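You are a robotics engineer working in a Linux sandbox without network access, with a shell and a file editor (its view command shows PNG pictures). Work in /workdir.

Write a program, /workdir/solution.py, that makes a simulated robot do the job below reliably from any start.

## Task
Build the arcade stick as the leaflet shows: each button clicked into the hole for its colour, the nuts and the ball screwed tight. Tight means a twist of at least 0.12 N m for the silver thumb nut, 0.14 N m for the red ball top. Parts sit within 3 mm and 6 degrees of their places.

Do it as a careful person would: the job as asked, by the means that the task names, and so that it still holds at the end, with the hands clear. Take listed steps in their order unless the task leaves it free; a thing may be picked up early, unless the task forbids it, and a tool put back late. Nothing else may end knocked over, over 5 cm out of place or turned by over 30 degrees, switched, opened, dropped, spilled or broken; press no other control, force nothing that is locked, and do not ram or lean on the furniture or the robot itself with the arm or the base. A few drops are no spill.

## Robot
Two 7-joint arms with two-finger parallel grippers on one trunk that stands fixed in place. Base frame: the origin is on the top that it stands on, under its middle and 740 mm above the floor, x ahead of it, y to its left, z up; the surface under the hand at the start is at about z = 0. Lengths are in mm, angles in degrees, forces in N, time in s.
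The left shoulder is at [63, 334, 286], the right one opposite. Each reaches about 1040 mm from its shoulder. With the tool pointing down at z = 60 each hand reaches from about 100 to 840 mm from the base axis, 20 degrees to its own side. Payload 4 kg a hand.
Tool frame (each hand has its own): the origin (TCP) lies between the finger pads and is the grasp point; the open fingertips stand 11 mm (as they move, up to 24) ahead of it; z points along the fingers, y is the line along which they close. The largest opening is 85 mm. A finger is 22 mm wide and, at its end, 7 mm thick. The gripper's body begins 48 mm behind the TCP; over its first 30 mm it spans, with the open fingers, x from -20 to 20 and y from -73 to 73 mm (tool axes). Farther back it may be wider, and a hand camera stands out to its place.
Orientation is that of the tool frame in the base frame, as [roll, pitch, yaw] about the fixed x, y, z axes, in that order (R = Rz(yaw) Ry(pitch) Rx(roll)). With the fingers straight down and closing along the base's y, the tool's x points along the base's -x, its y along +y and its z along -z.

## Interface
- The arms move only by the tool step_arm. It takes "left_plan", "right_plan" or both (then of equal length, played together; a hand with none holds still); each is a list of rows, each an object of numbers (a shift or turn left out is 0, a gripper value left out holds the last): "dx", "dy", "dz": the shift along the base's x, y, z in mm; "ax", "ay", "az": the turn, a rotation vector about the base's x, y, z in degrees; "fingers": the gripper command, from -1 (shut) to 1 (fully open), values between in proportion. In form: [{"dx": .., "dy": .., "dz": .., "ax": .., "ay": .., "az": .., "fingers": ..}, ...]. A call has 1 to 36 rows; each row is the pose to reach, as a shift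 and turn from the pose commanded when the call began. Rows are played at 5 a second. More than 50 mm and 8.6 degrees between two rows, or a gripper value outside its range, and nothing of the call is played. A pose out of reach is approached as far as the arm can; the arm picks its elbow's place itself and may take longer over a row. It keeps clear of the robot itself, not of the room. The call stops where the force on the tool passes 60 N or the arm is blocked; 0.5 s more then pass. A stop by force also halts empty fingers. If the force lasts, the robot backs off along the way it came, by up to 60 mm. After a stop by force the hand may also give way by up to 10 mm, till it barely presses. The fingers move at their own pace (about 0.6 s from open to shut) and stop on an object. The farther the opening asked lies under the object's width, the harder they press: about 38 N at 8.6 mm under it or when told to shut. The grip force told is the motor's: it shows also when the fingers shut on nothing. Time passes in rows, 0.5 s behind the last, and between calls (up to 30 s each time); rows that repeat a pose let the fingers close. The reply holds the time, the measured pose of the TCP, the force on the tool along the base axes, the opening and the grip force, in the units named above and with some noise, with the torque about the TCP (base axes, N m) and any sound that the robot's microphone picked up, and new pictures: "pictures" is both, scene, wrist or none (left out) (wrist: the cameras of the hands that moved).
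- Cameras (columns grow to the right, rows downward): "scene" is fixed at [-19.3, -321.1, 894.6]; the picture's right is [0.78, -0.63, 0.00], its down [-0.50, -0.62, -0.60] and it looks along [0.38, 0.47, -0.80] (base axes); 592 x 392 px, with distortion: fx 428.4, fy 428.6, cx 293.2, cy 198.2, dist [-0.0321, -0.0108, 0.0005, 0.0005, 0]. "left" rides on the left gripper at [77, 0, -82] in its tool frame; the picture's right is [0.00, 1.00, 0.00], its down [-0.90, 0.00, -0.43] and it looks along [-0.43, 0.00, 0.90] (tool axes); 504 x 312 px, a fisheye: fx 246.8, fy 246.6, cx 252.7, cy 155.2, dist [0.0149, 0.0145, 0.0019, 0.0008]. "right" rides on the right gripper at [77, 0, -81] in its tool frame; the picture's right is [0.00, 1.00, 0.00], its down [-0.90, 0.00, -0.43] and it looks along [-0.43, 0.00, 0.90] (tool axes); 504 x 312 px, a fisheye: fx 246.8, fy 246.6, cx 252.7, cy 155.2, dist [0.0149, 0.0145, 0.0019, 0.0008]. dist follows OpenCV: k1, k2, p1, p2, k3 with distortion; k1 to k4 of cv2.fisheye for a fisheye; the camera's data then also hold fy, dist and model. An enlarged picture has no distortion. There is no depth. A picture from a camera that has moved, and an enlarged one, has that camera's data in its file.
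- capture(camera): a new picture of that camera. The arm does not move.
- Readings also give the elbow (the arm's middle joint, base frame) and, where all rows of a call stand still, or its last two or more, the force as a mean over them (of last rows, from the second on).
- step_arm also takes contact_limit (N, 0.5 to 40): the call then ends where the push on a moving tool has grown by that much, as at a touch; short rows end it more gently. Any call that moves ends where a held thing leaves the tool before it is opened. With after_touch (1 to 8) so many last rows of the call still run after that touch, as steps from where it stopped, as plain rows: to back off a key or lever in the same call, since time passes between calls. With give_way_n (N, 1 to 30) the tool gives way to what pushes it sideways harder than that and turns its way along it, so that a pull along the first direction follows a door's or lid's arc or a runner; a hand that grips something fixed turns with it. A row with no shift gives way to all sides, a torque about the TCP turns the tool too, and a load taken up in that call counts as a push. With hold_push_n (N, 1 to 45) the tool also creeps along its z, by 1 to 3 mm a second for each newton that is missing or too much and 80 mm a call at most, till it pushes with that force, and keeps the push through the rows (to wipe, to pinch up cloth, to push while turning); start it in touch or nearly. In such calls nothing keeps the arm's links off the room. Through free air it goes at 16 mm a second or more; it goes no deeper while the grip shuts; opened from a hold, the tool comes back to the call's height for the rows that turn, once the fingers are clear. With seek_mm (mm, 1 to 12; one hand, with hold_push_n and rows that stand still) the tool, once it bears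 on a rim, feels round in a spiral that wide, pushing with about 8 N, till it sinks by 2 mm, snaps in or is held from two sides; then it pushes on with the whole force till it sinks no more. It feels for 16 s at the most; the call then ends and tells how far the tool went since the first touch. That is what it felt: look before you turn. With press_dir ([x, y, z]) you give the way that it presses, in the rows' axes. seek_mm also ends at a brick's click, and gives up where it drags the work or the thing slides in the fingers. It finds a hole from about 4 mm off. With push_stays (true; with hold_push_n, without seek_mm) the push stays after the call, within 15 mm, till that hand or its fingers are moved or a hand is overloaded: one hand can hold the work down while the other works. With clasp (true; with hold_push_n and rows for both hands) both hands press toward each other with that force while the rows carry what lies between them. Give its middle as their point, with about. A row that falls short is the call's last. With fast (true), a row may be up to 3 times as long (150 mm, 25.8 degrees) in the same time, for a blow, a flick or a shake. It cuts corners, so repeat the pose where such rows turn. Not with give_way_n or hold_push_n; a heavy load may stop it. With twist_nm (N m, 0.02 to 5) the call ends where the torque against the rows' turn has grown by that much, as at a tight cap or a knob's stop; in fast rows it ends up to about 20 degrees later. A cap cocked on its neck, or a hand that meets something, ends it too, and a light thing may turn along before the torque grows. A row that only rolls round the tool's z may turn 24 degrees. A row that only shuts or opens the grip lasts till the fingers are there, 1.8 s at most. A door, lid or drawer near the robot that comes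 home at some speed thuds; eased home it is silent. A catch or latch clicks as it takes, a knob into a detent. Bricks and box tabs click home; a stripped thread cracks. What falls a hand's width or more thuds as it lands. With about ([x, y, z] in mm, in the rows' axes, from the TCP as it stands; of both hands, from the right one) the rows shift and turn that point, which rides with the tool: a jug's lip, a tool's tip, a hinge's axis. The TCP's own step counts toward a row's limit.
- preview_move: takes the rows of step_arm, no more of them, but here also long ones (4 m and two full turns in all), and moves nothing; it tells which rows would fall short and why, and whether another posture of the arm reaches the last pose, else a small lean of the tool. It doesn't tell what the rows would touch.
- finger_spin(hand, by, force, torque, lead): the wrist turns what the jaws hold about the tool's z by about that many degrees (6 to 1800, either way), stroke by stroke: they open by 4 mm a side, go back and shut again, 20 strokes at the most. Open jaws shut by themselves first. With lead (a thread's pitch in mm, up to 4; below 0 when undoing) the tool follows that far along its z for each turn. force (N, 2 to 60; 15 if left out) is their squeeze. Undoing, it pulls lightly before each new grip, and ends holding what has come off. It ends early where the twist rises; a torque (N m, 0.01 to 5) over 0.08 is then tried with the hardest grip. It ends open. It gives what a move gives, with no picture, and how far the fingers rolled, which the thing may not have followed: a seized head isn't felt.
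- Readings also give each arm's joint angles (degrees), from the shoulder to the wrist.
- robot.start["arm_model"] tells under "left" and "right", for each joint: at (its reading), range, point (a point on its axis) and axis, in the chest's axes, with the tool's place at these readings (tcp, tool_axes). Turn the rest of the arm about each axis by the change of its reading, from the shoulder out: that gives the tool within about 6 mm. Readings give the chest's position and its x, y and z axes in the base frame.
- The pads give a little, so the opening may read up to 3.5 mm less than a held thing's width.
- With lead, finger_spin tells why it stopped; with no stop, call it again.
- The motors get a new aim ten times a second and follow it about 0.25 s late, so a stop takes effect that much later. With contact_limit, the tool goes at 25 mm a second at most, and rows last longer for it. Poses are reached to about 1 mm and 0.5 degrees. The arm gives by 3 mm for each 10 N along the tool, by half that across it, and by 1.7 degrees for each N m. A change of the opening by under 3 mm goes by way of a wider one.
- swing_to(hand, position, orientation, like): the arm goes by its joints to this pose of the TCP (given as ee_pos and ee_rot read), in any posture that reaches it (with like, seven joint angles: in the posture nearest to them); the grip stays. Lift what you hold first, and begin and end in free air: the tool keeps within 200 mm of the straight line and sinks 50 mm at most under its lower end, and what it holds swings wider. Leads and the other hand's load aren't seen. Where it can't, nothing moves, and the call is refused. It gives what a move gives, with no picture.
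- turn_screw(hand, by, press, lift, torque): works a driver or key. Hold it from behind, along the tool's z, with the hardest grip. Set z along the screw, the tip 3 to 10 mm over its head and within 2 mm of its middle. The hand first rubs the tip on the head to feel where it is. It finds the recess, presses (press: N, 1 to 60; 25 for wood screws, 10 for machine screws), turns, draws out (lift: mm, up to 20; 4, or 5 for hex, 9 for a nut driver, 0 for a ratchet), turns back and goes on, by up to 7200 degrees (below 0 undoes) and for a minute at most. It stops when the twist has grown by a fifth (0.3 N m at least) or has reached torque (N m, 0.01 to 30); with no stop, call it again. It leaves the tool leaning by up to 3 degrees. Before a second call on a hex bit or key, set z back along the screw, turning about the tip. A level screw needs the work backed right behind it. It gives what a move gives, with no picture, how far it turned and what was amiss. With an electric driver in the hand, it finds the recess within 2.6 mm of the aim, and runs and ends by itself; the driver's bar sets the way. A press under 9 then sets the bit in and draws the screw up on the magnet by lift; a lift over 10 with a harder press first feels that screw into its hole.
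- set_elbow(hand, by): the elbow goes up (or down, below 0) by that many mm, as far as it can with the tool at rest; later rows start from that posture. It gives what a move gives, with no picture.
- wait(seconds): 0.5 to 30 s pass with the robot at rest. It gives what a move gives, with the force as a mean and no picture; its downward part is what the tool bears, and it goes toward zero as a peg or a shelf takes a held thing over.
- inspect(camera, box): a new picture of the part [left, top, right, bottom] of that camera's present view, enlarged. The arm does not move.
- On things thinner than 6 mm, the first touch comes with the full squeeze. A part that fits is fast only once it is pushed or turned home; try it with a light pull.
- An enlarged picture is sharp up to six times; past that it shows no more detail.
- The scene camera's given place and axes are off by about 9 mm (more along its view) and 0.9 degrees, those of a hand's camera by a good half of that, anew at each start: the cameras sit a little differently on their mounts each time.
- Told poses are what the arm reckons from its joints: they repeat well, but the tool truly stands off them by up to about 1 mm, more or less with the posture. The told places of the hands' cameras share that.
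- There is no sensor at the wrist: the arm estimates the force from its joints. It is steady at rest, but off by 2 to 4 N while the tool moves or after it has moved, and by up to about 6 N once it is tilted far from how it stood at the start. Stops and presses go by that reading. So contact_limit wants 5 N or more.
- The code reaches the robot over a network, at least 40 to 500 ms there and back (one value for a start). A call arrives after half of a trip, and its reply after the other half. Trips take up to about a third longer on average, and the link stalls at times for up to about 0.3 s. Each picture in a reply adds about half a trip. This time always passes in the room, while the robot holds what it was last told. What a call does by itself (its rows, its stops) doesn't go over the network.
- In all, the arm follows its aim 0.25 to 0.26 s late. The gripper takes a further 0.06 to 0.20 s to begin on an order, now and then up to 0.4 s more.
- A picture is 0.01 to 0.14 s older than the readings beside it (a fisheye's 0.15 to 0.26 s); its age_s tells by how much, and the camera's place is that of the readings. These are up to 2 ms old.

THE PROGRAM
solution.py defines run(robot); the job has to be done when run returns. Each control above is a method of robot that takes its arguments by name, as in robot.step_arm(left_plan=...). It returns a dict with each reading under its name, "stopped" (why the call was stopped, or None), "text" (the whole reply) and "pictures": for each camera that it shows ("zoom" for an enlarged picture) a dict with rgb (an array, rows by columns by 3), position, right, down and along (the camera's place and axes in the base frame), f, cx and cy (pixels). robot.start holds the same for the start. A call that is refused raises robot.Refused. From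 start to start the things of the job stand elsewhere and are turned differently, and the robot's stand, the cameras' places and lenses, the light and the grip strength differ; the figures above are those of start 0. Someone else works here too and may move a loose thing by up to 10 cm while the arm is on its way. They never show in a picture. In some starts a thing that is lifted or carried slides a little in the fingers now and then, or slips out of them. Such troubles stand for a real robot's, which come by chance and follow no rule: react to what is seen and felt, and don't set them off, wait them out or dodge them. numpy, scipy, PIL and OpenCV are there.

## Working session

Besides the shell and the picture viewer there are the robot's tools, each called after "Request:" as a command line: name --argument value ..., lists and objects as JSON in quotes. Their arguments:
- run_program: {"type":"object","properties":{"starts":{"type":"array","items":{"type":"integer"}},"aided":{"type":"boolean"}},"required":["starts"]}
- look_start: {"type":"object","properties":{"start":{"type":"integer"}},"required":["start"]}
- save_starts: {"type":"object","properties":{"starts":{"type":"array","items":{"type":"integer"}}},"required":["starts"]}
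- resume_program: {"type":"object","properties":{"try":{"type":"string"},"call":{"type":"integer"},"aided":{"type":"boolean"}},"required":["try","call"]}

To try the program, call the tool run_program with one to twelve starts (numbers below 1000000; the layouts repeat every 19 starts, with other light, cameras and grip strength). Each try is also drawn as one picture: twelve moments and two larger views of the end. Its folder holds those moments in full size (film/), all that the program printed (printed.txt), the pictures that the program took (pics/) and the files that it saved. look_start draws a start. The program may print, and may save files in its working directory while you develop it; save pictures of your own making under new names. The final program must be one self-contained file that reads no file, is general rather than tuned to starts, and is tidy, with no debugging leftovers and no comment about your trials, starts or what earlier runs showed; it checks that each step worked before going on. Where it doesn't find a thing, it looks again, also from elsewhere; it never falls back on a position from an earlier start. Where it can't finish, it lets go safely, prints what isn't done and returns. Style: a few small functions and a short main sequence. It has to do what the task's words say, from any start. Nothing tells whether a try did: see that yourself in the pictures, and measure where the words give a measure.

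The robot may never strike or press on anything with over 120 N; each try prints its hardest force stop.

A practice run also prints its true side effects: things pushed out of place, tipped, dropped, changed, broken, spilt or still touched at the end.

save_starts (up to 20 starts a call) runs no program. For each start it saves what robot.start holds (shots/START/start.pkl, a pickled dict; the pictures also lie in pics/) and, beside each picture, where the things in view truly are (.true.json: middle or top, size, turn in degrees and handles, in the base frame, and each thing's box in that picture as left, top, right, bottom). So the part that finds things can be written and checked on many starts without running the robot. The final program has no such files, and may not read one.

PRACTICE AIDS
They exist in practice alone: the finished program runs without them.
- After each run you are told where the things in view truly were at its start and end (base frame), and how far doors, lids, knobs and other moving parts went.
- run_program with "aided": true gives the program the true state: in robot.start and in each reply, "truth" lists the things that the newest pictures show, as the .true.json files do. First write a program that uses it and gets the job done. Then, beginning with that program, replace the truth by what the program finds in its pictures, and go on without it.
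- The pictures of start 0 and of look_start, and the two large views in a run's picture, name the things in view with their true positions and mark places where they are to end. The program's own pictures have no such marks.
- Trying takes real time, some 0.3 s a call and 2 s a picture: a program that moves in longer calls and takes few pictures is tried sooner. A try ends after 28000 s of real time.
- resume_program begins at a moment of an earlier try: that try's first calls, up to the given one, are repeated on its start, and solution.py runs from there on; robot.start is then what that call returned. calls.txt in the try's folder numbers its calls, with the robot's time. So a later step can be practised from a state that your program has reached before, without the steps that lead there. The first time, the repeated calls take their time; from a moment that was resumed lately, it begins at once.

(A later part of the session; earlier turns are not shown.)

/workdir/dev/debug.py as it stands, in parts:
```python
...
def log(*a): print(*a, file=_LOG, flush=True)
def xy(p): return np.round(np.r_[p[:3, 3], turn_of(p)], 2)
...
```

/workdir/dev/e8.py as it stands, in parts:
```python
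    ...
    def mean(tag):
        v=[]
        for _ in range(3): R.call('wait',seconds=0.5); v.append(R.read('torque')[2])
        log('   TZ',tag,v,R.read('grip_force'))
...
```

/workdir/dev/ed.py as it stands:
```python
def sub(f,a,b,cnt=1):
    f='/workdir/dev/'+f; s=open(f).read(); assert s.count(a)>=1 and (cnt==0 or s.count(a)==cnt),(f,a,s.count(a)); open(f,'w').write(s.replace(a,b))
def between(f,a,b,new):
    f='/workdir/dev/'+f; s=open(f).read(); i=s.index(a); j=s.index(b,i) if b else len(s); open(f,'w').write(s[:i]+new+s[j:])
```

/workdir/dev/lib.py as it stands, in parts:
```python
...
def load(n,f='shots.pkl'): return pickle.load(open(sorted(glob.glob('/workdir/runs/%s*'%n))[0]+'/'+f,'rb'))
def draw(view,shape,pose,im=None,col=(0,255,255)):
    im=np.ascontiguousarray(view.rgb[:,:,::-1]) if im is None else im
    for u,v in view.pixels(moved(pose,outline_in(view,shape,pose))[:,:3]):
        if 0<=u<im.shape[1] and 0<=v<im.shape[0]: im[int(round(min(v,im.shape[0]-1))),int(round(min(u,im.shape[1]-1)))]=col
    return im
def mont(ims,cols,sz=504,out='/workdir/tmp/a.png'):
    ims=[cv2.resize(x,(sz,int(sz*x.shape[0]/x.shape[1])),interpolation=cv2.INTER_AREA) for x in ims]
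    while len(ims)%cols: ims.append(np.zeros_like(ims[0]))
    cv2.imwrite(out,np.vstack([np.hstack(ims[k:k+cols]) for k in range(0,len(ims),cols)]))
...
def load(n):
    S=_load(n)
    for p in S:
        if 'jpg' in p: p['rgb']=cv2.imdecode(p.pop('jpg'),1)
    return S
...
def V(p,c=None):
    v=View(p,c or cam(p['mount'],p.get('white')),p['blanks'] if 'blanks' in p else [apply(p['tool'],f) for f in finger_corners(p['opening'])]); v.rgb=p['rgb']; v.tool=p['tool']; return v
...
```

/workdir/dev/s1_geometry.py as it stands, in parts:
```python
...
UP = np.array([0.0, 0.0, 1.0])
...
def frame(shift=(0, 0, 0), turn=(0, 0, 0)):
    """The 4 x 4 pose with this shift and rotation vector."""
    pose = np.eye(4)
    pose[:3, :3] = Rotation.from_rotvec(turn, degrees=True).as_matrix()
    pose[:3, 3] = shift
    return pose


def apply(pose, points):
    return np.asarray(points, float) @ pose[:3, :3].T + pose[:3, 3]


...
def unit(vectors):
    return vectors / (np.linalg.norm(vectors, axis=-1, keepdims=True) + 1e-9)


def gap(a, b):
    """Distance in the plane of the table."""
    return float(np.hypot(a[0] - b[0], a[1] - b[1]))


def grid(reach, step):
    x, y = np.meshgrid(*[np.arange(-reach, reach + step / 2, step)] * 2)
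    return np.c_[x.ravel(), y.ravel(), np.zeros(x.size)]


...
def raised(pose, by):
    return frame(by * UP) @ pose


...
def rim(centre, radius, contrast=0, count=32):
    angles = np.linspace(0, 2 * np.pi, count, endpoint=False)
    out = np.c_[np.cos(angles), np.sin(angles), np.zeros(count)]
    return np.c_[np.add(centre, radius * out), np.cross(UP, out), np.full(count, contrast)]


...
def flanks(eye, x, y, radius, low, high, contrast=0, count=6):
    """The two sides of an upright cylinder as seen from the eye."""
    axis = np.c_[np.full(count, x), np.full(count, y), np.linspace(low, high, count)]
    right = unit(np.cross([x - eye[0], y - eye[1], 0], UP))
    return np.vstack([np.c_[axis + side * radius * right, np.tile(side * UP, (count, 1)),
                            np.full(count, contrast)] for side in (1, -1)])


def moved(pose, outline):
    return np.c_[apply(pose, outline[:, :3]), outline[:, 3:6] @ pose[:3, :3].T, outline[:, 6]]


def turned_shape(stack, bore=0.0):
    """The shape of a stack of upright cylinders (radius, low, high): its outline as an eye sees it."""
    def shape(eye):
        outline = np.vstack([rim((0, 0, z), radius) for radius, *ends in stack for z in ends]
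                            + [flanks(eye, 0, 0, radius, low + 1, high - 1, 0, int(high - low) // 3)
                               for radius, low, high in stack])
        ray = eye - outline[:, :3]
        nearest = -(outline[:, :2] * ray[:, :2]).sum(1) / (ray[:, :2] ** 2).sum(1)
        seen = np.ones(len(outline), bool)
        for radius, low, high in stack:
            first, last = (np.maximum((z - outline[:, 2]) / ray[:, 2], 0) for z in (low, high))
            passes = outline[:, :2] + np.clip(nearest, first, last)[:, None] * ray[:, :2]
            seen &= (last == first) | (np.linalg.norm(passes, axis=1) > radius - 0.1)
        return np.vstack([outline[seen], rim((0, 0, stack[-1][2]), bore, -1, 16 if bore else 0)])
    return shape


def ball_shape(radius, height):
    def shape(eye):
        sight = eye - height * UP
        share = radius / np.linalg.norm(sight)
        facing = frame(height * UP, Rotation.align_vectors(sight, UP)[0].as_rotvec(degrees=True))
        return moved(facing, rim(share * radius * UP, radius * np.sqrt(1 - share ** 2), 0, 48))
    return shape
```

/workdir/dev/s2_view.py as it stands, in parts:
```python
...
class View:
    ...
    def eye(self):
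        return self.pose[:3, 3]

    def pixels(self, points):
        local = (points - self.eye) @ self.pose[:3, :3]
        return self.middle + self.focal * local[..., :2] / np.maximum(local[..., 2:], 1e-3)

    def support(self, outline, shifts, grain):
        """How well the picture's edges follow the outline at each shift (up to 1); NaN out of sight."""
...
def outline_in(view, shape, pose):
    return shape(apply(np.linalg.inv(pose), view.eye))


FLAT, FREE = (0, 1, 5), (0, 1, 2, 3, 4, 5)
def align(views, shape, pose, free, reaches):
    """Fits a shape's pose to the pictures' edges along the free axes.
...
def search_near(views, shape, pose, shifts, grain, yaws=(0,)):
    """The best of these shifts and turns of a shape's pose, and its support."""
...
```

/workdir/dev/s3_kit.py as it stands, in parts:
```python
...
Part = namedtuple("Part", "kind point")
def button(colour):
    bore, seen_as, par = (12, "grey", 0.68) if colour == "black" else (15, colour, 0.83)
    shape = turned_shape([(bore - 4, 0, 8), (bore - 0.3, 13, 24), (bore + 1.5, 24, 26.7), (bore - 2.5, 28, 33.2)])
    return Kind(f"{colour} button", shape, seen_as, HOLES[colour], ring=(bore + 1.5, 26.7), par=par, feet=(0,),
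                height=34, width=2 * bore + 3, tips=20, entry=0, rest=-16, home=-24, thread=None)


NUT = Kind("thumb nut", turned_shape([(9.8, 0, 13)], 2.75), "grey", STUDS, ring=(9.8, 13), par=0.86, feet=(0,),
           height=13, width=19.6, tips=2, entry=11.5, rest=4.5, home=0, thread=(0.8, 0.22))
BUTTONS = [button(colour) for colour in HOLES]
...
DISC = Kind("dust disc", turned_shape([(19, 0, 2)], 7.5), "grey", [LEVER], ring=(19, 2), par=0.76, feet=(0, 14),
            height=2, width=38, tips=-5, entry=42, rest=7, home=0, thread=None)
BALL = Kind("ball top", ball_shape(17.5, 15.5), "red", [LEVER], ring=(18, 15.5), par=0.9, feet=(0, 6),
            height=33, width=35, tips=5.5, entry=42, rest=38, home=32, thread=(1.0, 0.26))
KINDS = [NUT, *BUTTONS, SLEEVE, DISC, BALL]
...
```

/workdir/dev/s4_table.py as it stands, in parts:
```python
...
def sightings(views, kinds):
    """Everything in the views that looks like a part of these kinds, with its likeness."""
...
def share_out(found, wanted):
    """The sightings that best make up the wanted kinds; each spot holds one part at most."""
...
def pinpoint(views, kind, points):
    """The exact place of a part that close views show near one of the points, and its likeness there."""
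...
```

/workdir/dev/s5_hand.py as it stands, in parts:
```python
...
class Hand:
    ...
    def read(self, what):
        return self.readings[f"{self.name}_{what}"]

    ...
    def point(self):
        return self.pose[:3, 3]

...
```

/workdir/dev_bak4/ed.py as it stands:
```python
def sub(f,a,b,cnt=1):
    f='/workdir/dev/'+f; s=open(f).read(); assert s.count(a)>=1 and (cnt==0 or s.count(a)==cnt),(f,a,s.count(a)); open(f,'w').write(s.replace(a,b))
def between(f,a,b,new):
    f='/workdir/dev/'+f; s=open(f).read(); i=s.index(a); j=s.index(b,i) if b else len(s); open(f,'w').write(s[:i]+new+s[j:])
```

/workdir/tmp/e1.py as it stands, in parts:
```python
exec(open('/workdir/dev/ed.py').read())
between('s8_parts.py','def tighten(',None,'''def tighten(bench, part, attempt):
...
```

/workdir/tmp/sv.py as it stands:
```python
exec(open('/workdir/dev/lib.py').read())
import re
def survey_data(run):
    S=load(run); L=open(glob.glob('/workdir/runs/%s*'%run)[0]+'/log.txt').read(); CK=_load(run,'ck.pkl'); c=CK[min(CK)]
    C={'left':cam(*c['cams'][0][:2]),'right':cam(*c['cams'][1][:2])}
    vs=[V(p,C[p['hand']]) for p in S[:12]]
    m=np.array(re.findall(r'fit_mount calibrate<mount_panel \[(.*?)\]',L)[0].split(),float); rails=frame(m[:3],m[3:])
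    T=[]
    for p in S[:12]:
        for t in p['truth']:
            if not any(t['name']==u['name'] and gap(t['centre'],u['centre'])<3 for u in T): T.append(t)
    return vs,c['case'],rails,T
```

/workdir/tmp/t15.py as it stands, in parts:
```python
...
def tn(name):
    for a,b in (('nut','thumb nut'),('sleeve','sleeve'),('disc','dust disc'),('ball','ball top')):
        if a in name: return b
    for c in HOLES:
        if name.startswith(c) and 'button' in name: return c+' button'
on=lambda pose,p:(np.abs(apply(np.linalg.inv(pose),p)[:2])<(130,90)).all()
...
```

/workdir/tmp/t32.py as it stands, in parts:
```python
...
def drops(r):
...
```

View /workdir/tmp/a.png

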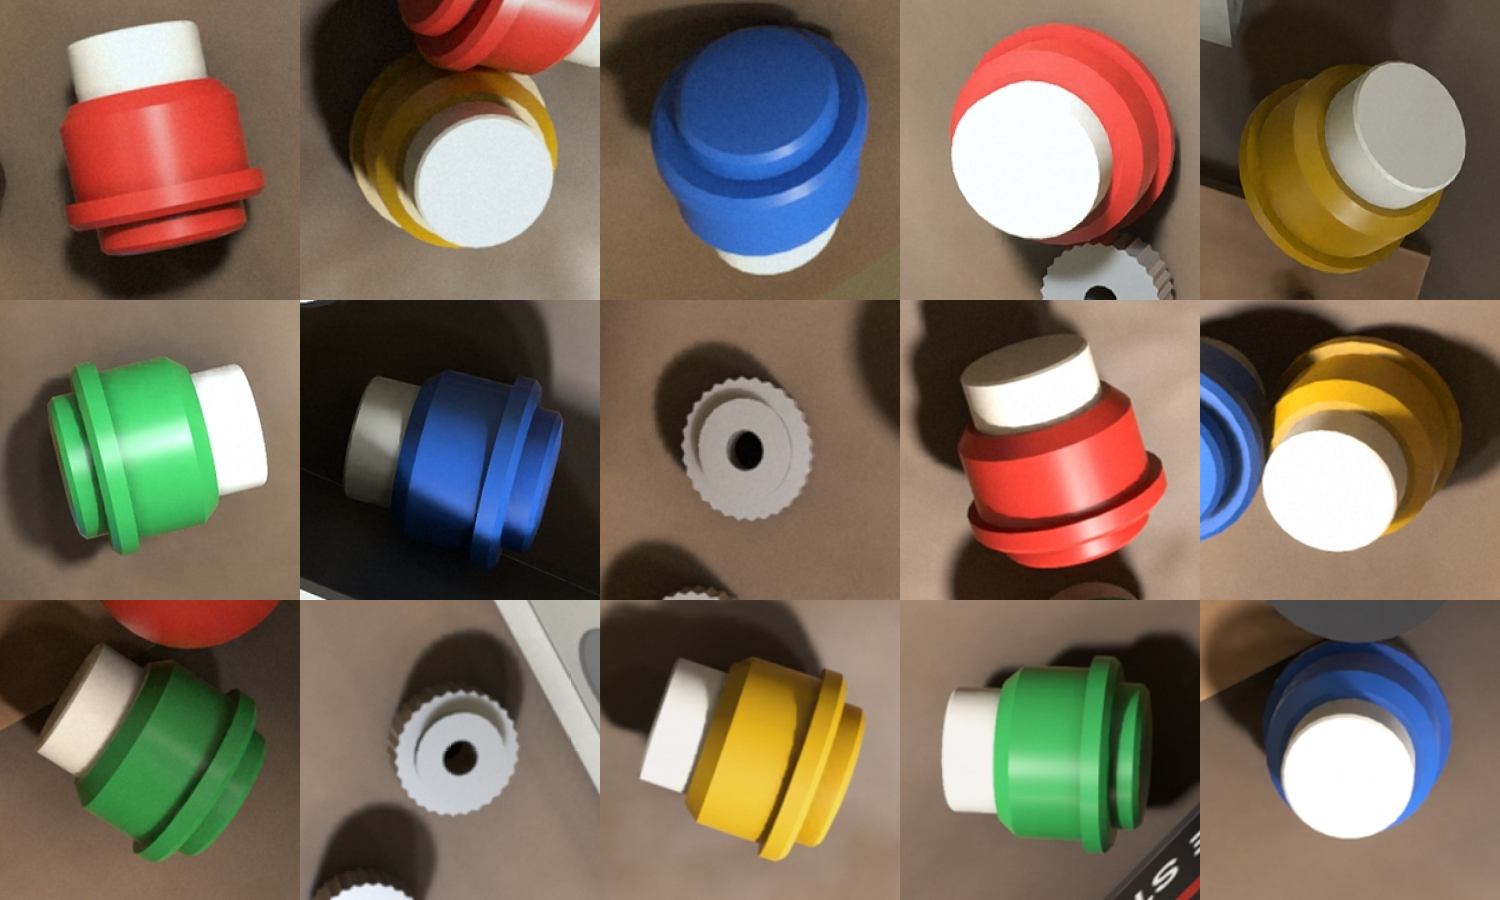

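```bash
cd /workdir; cat > tmp/e2.py <<'E'
exec(open('/workdir/dev/ed.py').read())
between('s1_geometry.py','def turned_shape(','def ball_shape(','''def posed(shape, pose):
    """A shape gives the outline that an eye sees. This is the same shape, put at a pose."""
    return lambda eye: moved(pose, shape(apply(np.linalg.inv(pose), eye)))


def turned_shape(stack, bore=0.0):
    """The shape of a stack of upright cylinders (radius, low, high)."""
    def shape(eye):
        outline = np.vstack([rim((0, 0, z), radius) for radius, *ends in stack for z in ends]
                            + [flanks(eye, 0, 0, radius, low + 1, high - 1, 0, int(high - low) // 3)
                               for radius, low, high in stack])
        ray = eye - outline[:, :3]
        nearest = -(outline[:, :2] * ray[:, :2]).sum(1) / (ray[:, :2] ** 2).sum(1)
        seen = np.ones(len(outline), bool)
        for radius, *ends in stack:
            first, last = np.sort([np.maximum((z - outline[:, 2]) / ray[:, 2], 0) for z in ends], 0)
            passes = outline[:, :2] + np.clip(nearest, first, last)[:, None] * ray[:, :2]
            seen &= (last == first) | (np.linalg.norm(passes, axis=1) > radius - 0.1)
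        return np.vstack([outline[seen], rim((0, 0, stack[-1][2] * (eye[2] > 0)), bore, -1, 16 if bore else 0)])
    return shape


''')
sub('s3_kit.py','''    def shape(eye):
        outline = moved(frame(kind.home * UP), kind.shape(eye - kind.home * UP))
        return outline[outline[:, 2] > -0.1]
    return shape
''','''    def shape(eye):
        outline = posed(kind.shape, frame(kind.home * UP))(eye)
        return outline[outline[:, 2] > -0.1]
    return shape


def lie_of(kind, tilt):
    """The pose of a part that rests on the table with its middle over the origin and its top tilted towards -x."""
    pose = frame(turn=(0, -tilt, 0)) @ frame(-kind.height / 2 * UP)
    return raised(pose, -posed(kind.shape, pose)(np.array([0, 500, -50]))[:, 2].min())
''')
E
python3 tmp/e2.py
cat > tmp/t33.py <<'E'
__name__='x'; exec(open('/workdir/tmp/t32.py').read())
D=[d for r in ('023_start57','023_start61','023_start68','023_start69') for d in drops(r)]
ims=[]
nut=NUT._replace(shape=turned_shape([(7,0,3),(9.8,3,13)],2.75))
for d in D:
    if d.t and d.t['tilt'] in (80,178,180) and d.kind is not DISC and len(ims)<12:
        k=nut if d.kind is NUT else d.kind; tilt=80 if d.t['tilt']==80 else 180
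        sh=posed(k.shape,lie_of(k,tilt)); vs=[V(p) for p in d.near]
        pose,s=search_near(vs,sh,frame((*d.t['centre'][:2],0)),grid(6,1.5),1.5,range(0,360,10) if tilt<180 else (0,))
        pose,q=align(vs,sh,pose,FLAT,(2,1,0.7)); s2=search_near(vs,sh,pose,grid(.5,.5),.8)[1]
        print(d.run,k.name,tilt,d.t['centre'],xy(pose),'%.2f %.2f %.2f'%(s,q,s2),lie_of(k,tilt)[:3,3])
        v=vs[1]; im=draw(v,sh,pose); u=v.pixels(np.array(d.t['centre'])).astype(int); h=int(25*v.focal/np.linalg.norm(v.eye-d.t['centre']))
        im=cv2.copyMakeBorder(im,400,400,400,400,0); u=np.clip(u+400,h,np.array(im.shape[1::-1])-h); ims.append(cv2.resize(im[u[1]-h:u[1]+h,u[0]-h:u[0]+h],(380,380),interpolation=cv2.INTER_NEAREST))
mont(ims,4,380)
E
python3 tmp/t33.py
```

```text
023_start57 red button 80 [220.0, -72.0, 15.0] [ 219.42  -72.81    0.     -0.     -0.   -115.48] 0.48 0.60 0.55 [16.74  0.   12.22]
023_start57 yellow button 180 [193.0, -60.0, 17.0] [191.57 -61.09   0.     0.     0.     9.11] 0.77 0.61 0.78 [ 0.   0.  33.2]
023_start57 blue button 80 [-62.0, 252.0, 15.0] [-63.57 251.43   0.     0.     0.   134.56] 0.56 0.44 0.58 [16.74  0.   12.22]
023_start61 red button 180 [190.0, -12.0, 17.0] [188.73 -11.75   0.     0.     0.   -24.69] 0.80 0.74 0.81 [ 0.   0.  33.2]
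023_start61 green button 80 [399.0, -48.0, 15.0] [398.36 -48.81   0.     0.     0.   173.42] 0.45 0.61 0.57 [16.74  0.   12.22]
023_start61 blue button 80 [423.0, 76.0, 15.0] [422.02  74.53   0.     0.     0.   102.34] 0.43 0.56 0.49 [16.74  0.   12.22]
023_start68 thumb nut 180 [517.0, 112.0, 7.0] [517.26 112.51   0.     0.     0.    12.78] 0.69 0.61 0.68 [ 0.  0. 13.]
023_start68 red button 80 [258.0, -109.0, 15.0] [ 258.35 -108.84    0.      0.      0.      8.35] 0.54 0.55 0.61 [16.74  0.   12.22]
023_start68 yellow button 180 [175.0, -57.0, 17.0] [175.28 -56.84   0.     0.     0.    18.01] 0.74 0.71 0.78 [ 0.   0.  33.2]
023_start69 thumb nut 180 [532.0, 297.0, 7.0] [532.63 296.11   0.     0.     0.    -0.06] 0.72 0.65 0.72 [ 0.  0. 13.]
023_start69 yellow button 80 [303.0, -45.0, 15.0] [303.09 -45.3    0.     0.     0.    65.43] 0.48 0.54 0.61 [16.74  0.   12.22]
023_start69 green button 80 [214.0, 142.0, 15.0] [ 214.29  141.43    0.     -0.     -0.   -138.95] 0.50 0.57 0.51 [16.74  0.   12.22]
```

View /workdir/tmp/a.png

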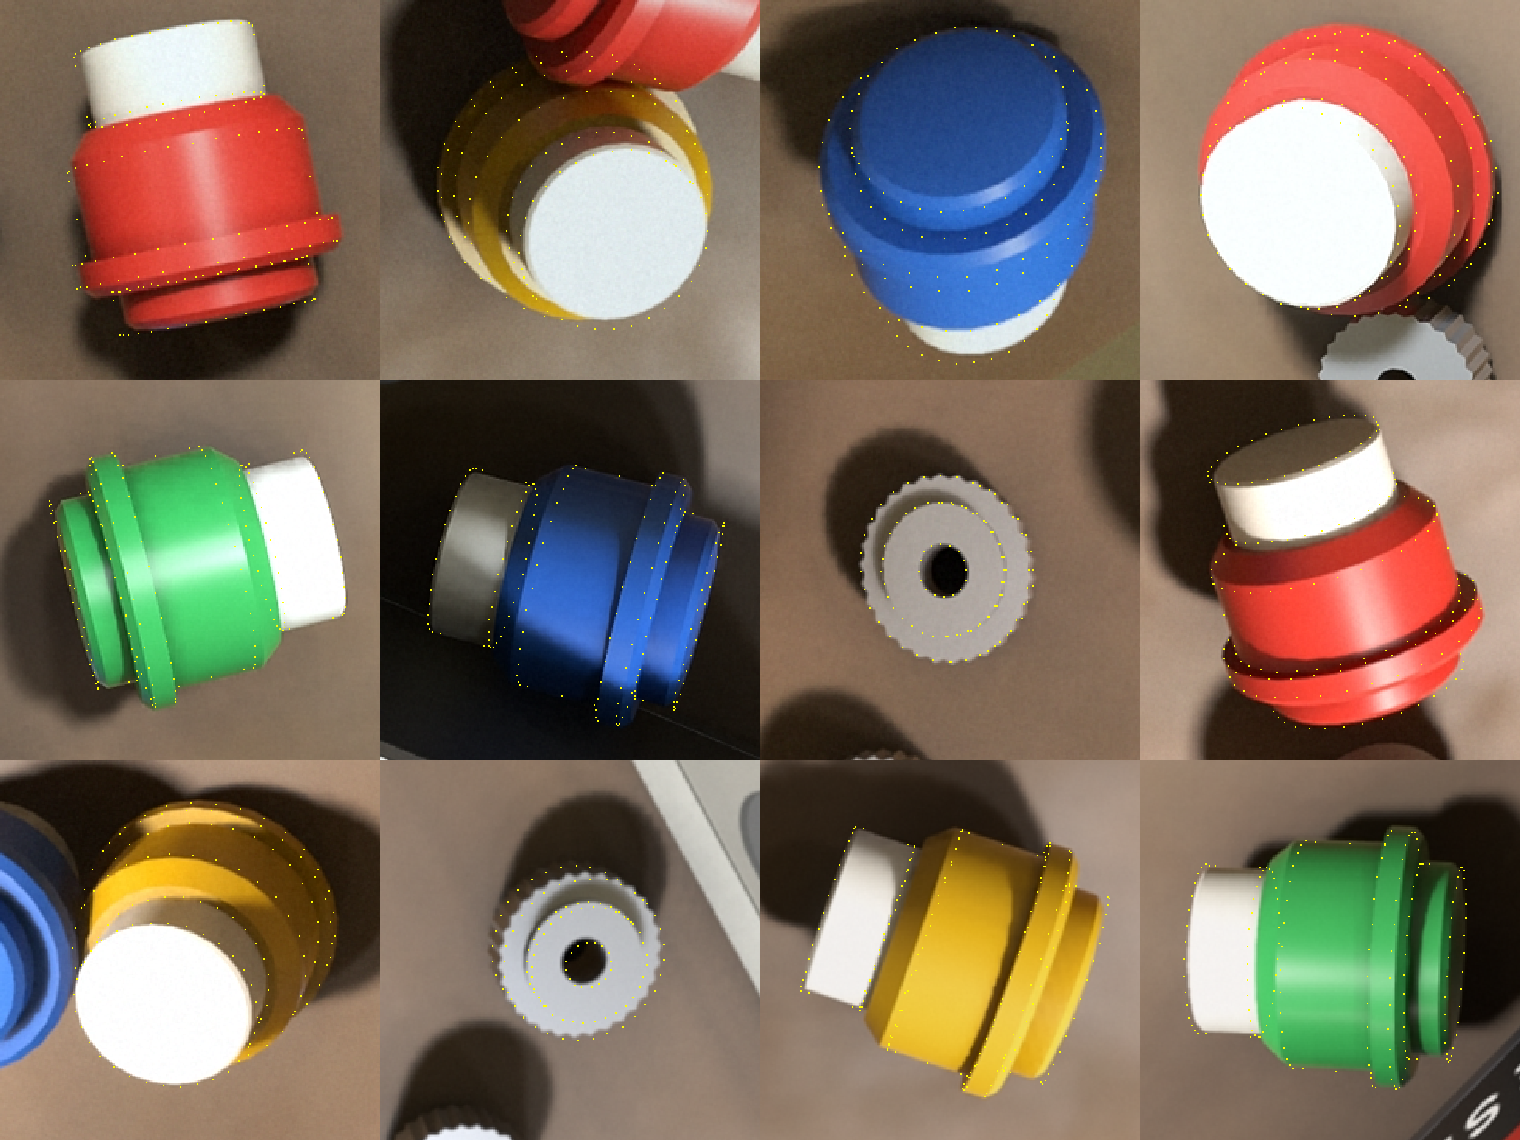

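```bash
cd /workdir; python3 - <<'E'
exec(open('/workdir/dev/ed.py').read())
sub('s1_geometry.py','seen = np.ones(len(outline), bool)','seen = np.abs((outline[:, 3:6] * unit(ray)).sum(1)) < 0.85')
E
cat > tmp/t34.py <<'E'
__name__='x'; exec(open('/workdir/tmp/t32.py').read())
D=[d for r in ('023_start57','023_start61','023_start68','023_start69') for d in drops(r)]
C=[]
for d in D:
    if d.t and d.t['tilt'] in (80,178) and d.kind in BUTTONS:
        k=d.kind; tilt=80 if d.t['tilt']==80 else 180
        sh=posed(k.shape,lie_of(k,tilt)); vs=[V(p) for p in d.near]
        pose,s=search_near(vs,sh,frame((*d.t['centre'][:2],0)),grid(6,1.5),1.5,range(0,360,10) if tilt<180 else (0,))
        pose,q=align(vs,sh,pose,FLAT,(2,1,0.7)); C.append((vs,tilt,pose))
def kind_of(P):
    a,b,c,d_,e,f,g,h,i,j,l=P
    return BUTTONS[1]._replace(shape=turned_shape([(a,0,b),(c,d_,e),(f,g,h),(i,j,l)]))
def score(P,show=False):
    k=kind_of(P); R=[]
    for vs,tilt,pose in C:
        R.append(search_near(vs,posed(k.shape,lie_of(k,tilt)),pose,grid(1,.5),.6)[1])
    if show: print(np.array(R))
    return np.mean(R)
P=np.array([11,8,14.7,13,24,16.5,24,26.7,12.5,28,33.2]); best=score(P,1)
for it in range(3):
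    for n in range(len(P)):
        for st in (-1,1,-.4,.4):
            Q=P.copy(); Q[n]+=st; s=score(Q)
            if s>best+0.002: P,best=Q,s
    k=kind_of(P); C=[(vs,t,align(vs,posed(k.shape,lie_of(k,t)),p,FLAT,(1,.7))[0]) for vs,t,p in C]; best=score(P,1)
    print(P,best)
E
time python3 tmp/t34.py
```

```text
[0.61 0.78 0.61 0.8  0.63 0.51 0.67 0.79 0.75 0.57 0.88]
[0.78 0.81 0.69 0.83 0.78 0.68 0.87 0.86 0.87 0.77 0.9 ]
[10.6  8.4 14.7 11.6 25.4 16.9 24.  27.1 11.1 28.  32.8] 0.8033935925119096
[0.77 0.81 0.69 0.84 0.78 0.68 0.86 0.86 0.85 0.77 0.9 ]
[10.6  8.4 14.7 11.6 25.4 16.9 24.  27.1 11.1 28.  32.8] 0.8026873663694389
[0.78 0.81 0.72 0.84 0.78 0.69 0.86 0.86 0.85 0.78 0.9 ]
[10.6  8.4 14.7 11.6 25.4 16.9 24.  27.1 11.5 28.  32.8] 0.80726136753639
real	0m9.833s
user	0m9.845s
sys	0m0.188s
```

```bash
cd /workdir; cat tmp/t21.py; cat tmp/t15.py | head -30; grep -h STOCK runs/023_start68/log.txt runs/022_start68/log.txt runs/023_start61/log.txt runs/022_start61/log.txt | cut -c1-420
```

```text
exec(open('/workdir/dev/lib.py').read())
import re
KN={k.name:k for k in KINDS}
# re-run identify on all stored confirm views
for r in sys.argv[1:]:
    S=load(r); L=open(glob.glob('/workdir/runs/%s*'%r)[0]+'/log.txt').read().split('\n'); cur=None; out=[]
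    for l in L:
        m=re.match(r'== PICK (.*?) \[(.*?)\]',l)
        if m: cur=Part(KN[m[1]],np.array(m[2].split(),float))
        m=re.match(r'#\d+ shot (\d+) confirm',l)
        if m:
            v=V(S[int(m[1])]); p,sc=pinpoint([v],cur.kind,[(*cur.point[:2],f) for f in cur.kind.feet]); out.append('%s:%.2f'%(cur.kind.name[:3],sc)+('' if sc>0.78 else '(%s #%s)'%(colour_of([v],cur.kind,p),m[1])))
    print(r,' '.join(out))
exec(open('/workdir/tmp/sv.py').read())
KN={k.name:k for k in KINDS}
def tn(name):
    for a,b in (('nut','thumb nut'),('sleeve','sleeve'),('disc','dust disc'),('ball','ball top')):
        if a in name: return b
    for c in HOLES:
        if name.startswith(c) and 'button' in name: return c+' button'
on=lambda pose,p:(np.abs(apply(np.linalg.inv(pose),p)[:2])<(130,90)).all()
def cands(vs,case,rails):
    places={}; out=[]
    for kind in KINDS:
        for foot in kind.feet:
            ring=kind.ring[0],kind.ring[1]+foot
            if ring not in places: places[ring]=[p for p in rings(vs,*ring) if not on(case,p) and not on(rails,p)]
            out+=[(kind.name,p+foot*UP) for p in places[ring]]
    return out
if __name__=='__main__':
  D={}
  for s in (38,39,40,41,44,45,46,48,51):
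    vs,case,rails,T=survey_data('021_start%d'%s)
    TT=[(tn(t['name']),np.array(t['centre'])) for t in T if tn(t['name'])]
    print(s,len(TT),sorted(set(k.name for k in KINDS)-set(n for n,_ in TT)),'min gap %.0f'%min(gap(a[1],b[1]) for a,b in permutations(TT,2)))
    found=[(sc,p) for sc,p in sightings(vs,[BUTTONS[0],BALL]) if not on(case,p.point) and not on(rails,p.point) and all(gap(p.point,c)>32 for _,c in TT)]
    print('   ',[(p.kind.name[:3],round(float(sc),2),*np.round(p.point).astype(int).tolist()) for sc,p in found])
    c=cands(vs,case,rails); print('   ',len(c),'missing',[(n,np.round(q)) for n,q in TT if not any(m==n and gap(p,q)<5 for m,p in c)])
    STOCK 19 thu(498,138,0) thu(461,258,0) thu(506,185,0) thu(584,-146,0) bla(170,98,0) bla(507,68,0) bla(449,95,0) bla(446,159,0) red(404,-91,0) red(179,201,0) yel(107,32,0) yel(636,-116,0) gre(392,-32,0) gre(210,-113,0) blu(147,-73,0) blu(317,-56,0) sle(444,-137,0) dus(512,-46,14) bal(512,-97,6)
    STOCK 19 thu(498,138,0) thu(507,186,0) thu(462,258,0) thu(584,-146,0) bla(170,98,0) bla(507,68,0) bla(449,95,0) bla(446,159,0) red(404,-91,0) red(179,201,0) yel(105,32,0) yel(636,-116,0) gre(392,-32,0) gre(210,-113,0) blu(317,-56,0) blu(149,-73,0) sle(444,-137,0) dus(512,-46,14) bal(512,-98,6)
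    STOCK 18 thu(462,258,0) thu(584,-146,0) bla(170,98,0) bla(507,68,0) bla(449,95,0) bla(446,159,0) red(404,-91,0) red(179,201,0) yel(105,32,0) yel(636,-116,0) gre(392,-32,0) gre(210,-113,0) blu(317,-56,0) blu(149,-73,0) sle(444,-137,0) dus(512,-46,14) bal(512,-98,6) thu(504,129,0)
    STOCK 19 thu(510,263,0) thu(455,252,0) thu(189,6,0) thu(515,188,0) bla(458,201,0) bla(134,167,0) bla(440,57,0) bla(470,117,0) red(251,-49,0) red(366,-109,0) yel(597,-110,0) yel(120,-16,0) gre(374,-46,0) gre(110,38,0) blu(443,-14,0) blu(309,-113,0) sle(324,-16,0) dus(513,-40,0) bal(443,-74,0)
    STOCK 19 thu(513,189,0) thu(509,264,0) thu(455,254,0) thu(189,6,0) bla(132,167,0) bla(458,203,0) bla(437,56,0) bla(470,119,0) red(366,-109,0) red(252,-49,0) yel(597,-112,0) yel(120,-16,0) gre(375,-46,0) gre(110,36,0) blu(443,-14,0) blu(309,-113,0) sle(324,-16,0) dus(513,-37,14) bal(443,-74,0)
```

```bash
cd /workdir; cat > tmp/t21.py <<'E'
exec(open('/workdir/dev/lib.py').read())
import re
KN={k.name:k for k in KINDS}
def confirms(r):
    S=load(r); L=open(glob.glob('/workdir/runs/%s*'%r)[0]+'/log.txt').read().split('\n'); cur=None
    for l in L:
        m=re.match(r'== PICK (.*?) \[(.*?)\]',l)
        if m: cur=Part(KN[m[1]],np.array(m[2].split(),float))
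        m=re.match(r'#\d+ shot (\d+) confirm',l)
        if m: yield cur,S[int(m[1])]
if __name__=='__main__':
    R={}
    for r in sys.argv[1:]:
        for cur,p in confirms(r):
            v=V(p); q,sc=pinpoint([v],cur.kind,[(*cur.point[:2],f) for f in cur.kind.feet])
            th=(p['truth']['things'] if isinstance(p['truth'],dict) else p['truth']) or []
            e=min([gap(t['centre'],q) for t in th]+[9])
            R.setdefault(cur.kind.name if cur.kind.colour in('grey',) or cur.kind is BALL else 'button',[]).append((sc,e))
    for k,a in R.items():
        a=np.array(a); print(k,len(a),np.sort(a[:,0])[:7],'med %.2f'%np.median(a[:,0]),'err %.2f'%np.median(a[:,1]))
E
R="022_start61 022_start66 022_start67 022_start68 022_start71 022_start72 022_start73 022_start75"
python3 tmp/t21.py $R
python3 - <<'E'
exec(open('/workdir/dev/ed.py').read())
sub('s3_kit.py','[(bore - 4, 0, 8), (bore - 0.3, 13, 24), (bore + 1.5, 24, 26.7), (bore - 2.5, 28, 33.2)]','[(bore - 4.4, 0, 8.4), (bore - 0.3, 11.6, 24), (bore + 1.5, 24, 27), (bore - 3.2, 28, 33)]')
sub('s3_kit.py','[(9.8, 0, 13)], 2.75','[(7, 0, 3), (9.8, 3, 13)], 2.75')
E
python3 tmp/t21.py $R
```

```text
thumb nut 34 [0.98 0.99 1.   1.   1.01 1.01 1.02] med 1.05 err 1.16
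black button 32 [0.96 1.   1.01 1.06 1.07 1.07 1.07] med 1.14 err 9.00
button 65 [0.89 0.94 0.95 0.95 0.95 0.95 0.97] med 1.03 err 1.24
sleeve 8 [0.8  1.08 1.15 1.16 1.18 1.18 1.18] med 1.17 err 1.29
dust disc 8 [1.22 1.22 1.22 1.22 1.23 1.23 1.25] med 1.22 err 1.61
ball top 8 [1.05 1.06 1.06 1.06 1.06 1.07 1.08] med 1.06 err 9.00
thumb nut 34 [0.98 0.99 1.   1.02 1.03 1.03 1.03] med 1.08 err 1.19
black button 32 [0.97 1.01 1.01 1.03 1.05 1.06 1.06] med 1.12 err 9.00
button 65 [0.91 0.97 0.97 0.97 0.98 0.99 0.99] med 1.05 err 1.06
sleeve 8 [0.8  1.08 1.15 1.16 1.18 1.18 1.18] med 1.17 err 1.29
dust disc 8 [1.22 1.22 1.22 1.22 1.23 1.23 1.25] med 1.22 err 1.61
ball top 8 [1.05 1.06 1.06 1.06 1.06 1.07 1.08] med 1.06 err 9.00
```

```bash
cd /workdir; cat > tmp/t35.py <<'E'
__name__='x'; exec(open('/workdir/tmp/t15.py').read())
import inspect
G=float(sys.argv[1]); DIV=int(sys.argv[2])
def likeness(views, kind, point):
    pose = frame(point)
    scores = np.array([view.support(moved(pose, outline_in(view, kind.shape, pose)), grid(G, 1), 1) for view in views])
    scores = scores[np.isfinite(scores).all(1)] / kind.par
    if len(scores) < 2:
        return 0.0
    scores = np.minimum(scores[np.argsort(scores.max(1))[len(scores) // DIV:]], 1)
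    return 0.7 * scores.max(1).mean() + 0.3 * scores.mean(0).max()
for r in sys.argv[3:]:
    vs,case,rails,T=survey_data(r)
    TT=[(tn(t['name']),np.array(t['centre'])) for t in T if tn(t['name'])]
    found=[(sc,p) for sc,p in sightings(vs,KINDS) if not on(case,p.point) and not on(rails,p.point)]
    got=share_out(found,[k for k in KINDS for _ in k.seats]); S={id(p):sc for sc,p in found}
    print(r[-2:],len(got),'min %.2f'%min(S[id(p)] for p in got),'minblack %.2f'%min(S[id(p)] for p in got if p.kind is BUTTONS[0]),'missed',[(n,np.round(c)) for n,c in TT if not any(p.kind.name==n and gap(p.point,c)<8 for p in got)],
      'ghost',[(round(float(sc),2),p.kind.name[:3]) for sc,p in found if all(gap(p.point,g.point)>22 for g in got)][:2])
E
R="$(ls runs | grep -E '^022|^021_start(38|39|40|41|44|45|46|48|51)')"
(OMP_NUM_THREADS=1 python3 tmp/t35.py 3 3 $R > tmp/o1 2>&1 &  OMP_NUM_THREADS=1 python3 tmp/t35.py 2 3 $R > tmp/o2 2>&1; wait); paste -d'\n' tmp/o1 tmp/o2 | cut -c1-150
```

```text
38 19 min 0.86 minblack 0.91 missed [] ghost [(0.79, 'bla'), (0.74, 'bla')]
38 19 min 0.86 minblack 0.91 missed [] ghost [(0.75, 'bla'), (0.71, 'bla')]
39 19 min 0.87 minblack 0.87 missed [] ghost [(0.84, 'bla'), (0.79, 'bla')]
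39 19 min 0.87 minblack 0.89 missed [] ghost [(0.8, 'bla'), (0.78, 'bla')]
40 19 min 0.83 minblack 0.97 missed [] ghost [(0.85, 'bla'), (0.75, 'red')]
40 19 min 0.82 minblack 0.94 missed [] ghost [(0.83, 'bla'), (0.72, 'red')]
41 19 min 0.92 minblack 0.92 missed [] ghost [(0.78, 'bla')]
41 19 min 0.92 minblack 0.92 missed [] ghost [(0.76, 'bla')]
44 19 min 0.80 minblack 0.95 missed [] ghost [(0.84, 'bla'), (0.76, 'dus')]
44 19 min 0.80 minblack 0.95 missed [] ghost [(0.83, 'bla'), (0.75, 'dus')]
45 19 min 0.88 minblack 0.98 missed [] ghost [(0.77, 'bla'), (0.71, 'bla')]
45 19 min 0.87 minblack 0.98 missed [] ghost [(0.73, 'bla')]
46 19 min 0.82 minblack 0.86 missed [] ghost [(0.79, 'bla'), (0.68, 'sle')]
46 19 min 0.81 minblack 0.84 missed [] ghost [(0.75, 'bla')]
48 19 min 0.83 minblack 0.93 missed [] ghost [(0.91, 'bla')]
48 19 min 0.82 minblack 0.91 missed [] ghost [(0.9, 'bla')]
51 19 min 0.88 minblack 0.88 missed [] ghost [(0.77, 'bla')]
51 19 min 0.88 minblack 0.88 missed [] ghost [(0.73, 'bla')]
57 19 min 0.86 minblack 0.86 missed [] ghost [(0.83, 'bla'), (0.7, 'sle')]
57 19 min 0.84 minblack 0.84 missed [] ghost [(0.78, 'bla')]
61 19 min 0.87 minblack 0.90 missed [] ghost [(0.76, 'bla')]
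61 19 min 0.86 minblack 0.88 missed [] ghost [(0.7, 'bla')]
62 19 min 0.84 minblack 0.84 missed [] ghost [(0.75, 'bla')]
62 19 min 0.84 minblack 0.84 missed [] ghost [(0.73, 'bla')]
66 19 min 0.77 minblack 0.96 missed [] ghost [(0.9, 'bla'), (0.77, 'bla')]
66 19 min 0.77 minblack 0.96 missed [] ghost [(0.89, 'bla'), (0.75, 'dus')]
67 19 min 0.81 minblack 0.89 missed [] ghost [(0.89, 'bla'), (0.74, 'dus')]
67 19 min 0.81 minblack 0.87 missed [] ghost [(0.85, 'bla'), (0.74, 'dus')]
68 19 min 0.93 minblack 0.96 missed [] ghost [(0.84, 'bla'), (0.73, 'bla')]
68 19 min 0.93 minblack 0.96 missed [] ghost [(0.82, 'bla')]
69 19 min 0.79 minblack 0.79 missed [] ghost [(0.77, 'bla')]
69 19 min 0.75 minblack 0.75 missed [] ghost [(0.73, 'bla')]
71 19 min 0.80 minblack 0.89 missed [] ghost [(0.72, 'bla'), (0.7, 'dus')]
71 19 min 0.79 minblack 0.87 missed [] ghost [(0.7, 'dus'), (0.68, 'bla')]
72 19 min 0.88 minblack 0.88 missed [] ghost [(0.73, 'sle'), (0.72, 'sle')]
72 19 min 0.84 minblack 0.84 missed [] ghost [(0.73, 'sle'), (0.72, 'sle')]
73 19 min 0.80 minblack 0.94 missed [] ghost [(0.81, 'bla'), (0.69, 'dus')]
73 19 min 0.80 minblack 0.91 missed [] ghost [(0.78, 'bla')]
74 19 min 0.70 minblack 0.94 missed [] ghost [(0.71, 'bla'), (0.7, 'bla')]
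74 19 min 0.72 minblack 0.88 missed [] ghost [(0.69, 'bla')]
75 19 min 0.81 minblack 0.90 missed [] ghost [(0.84, 'bla'), (0.83, 'bla')]
75 19 min 0.81 minblack 0.90 missed [] ghost [(0.82, 'bla'), (0.81, 'bla')]
```

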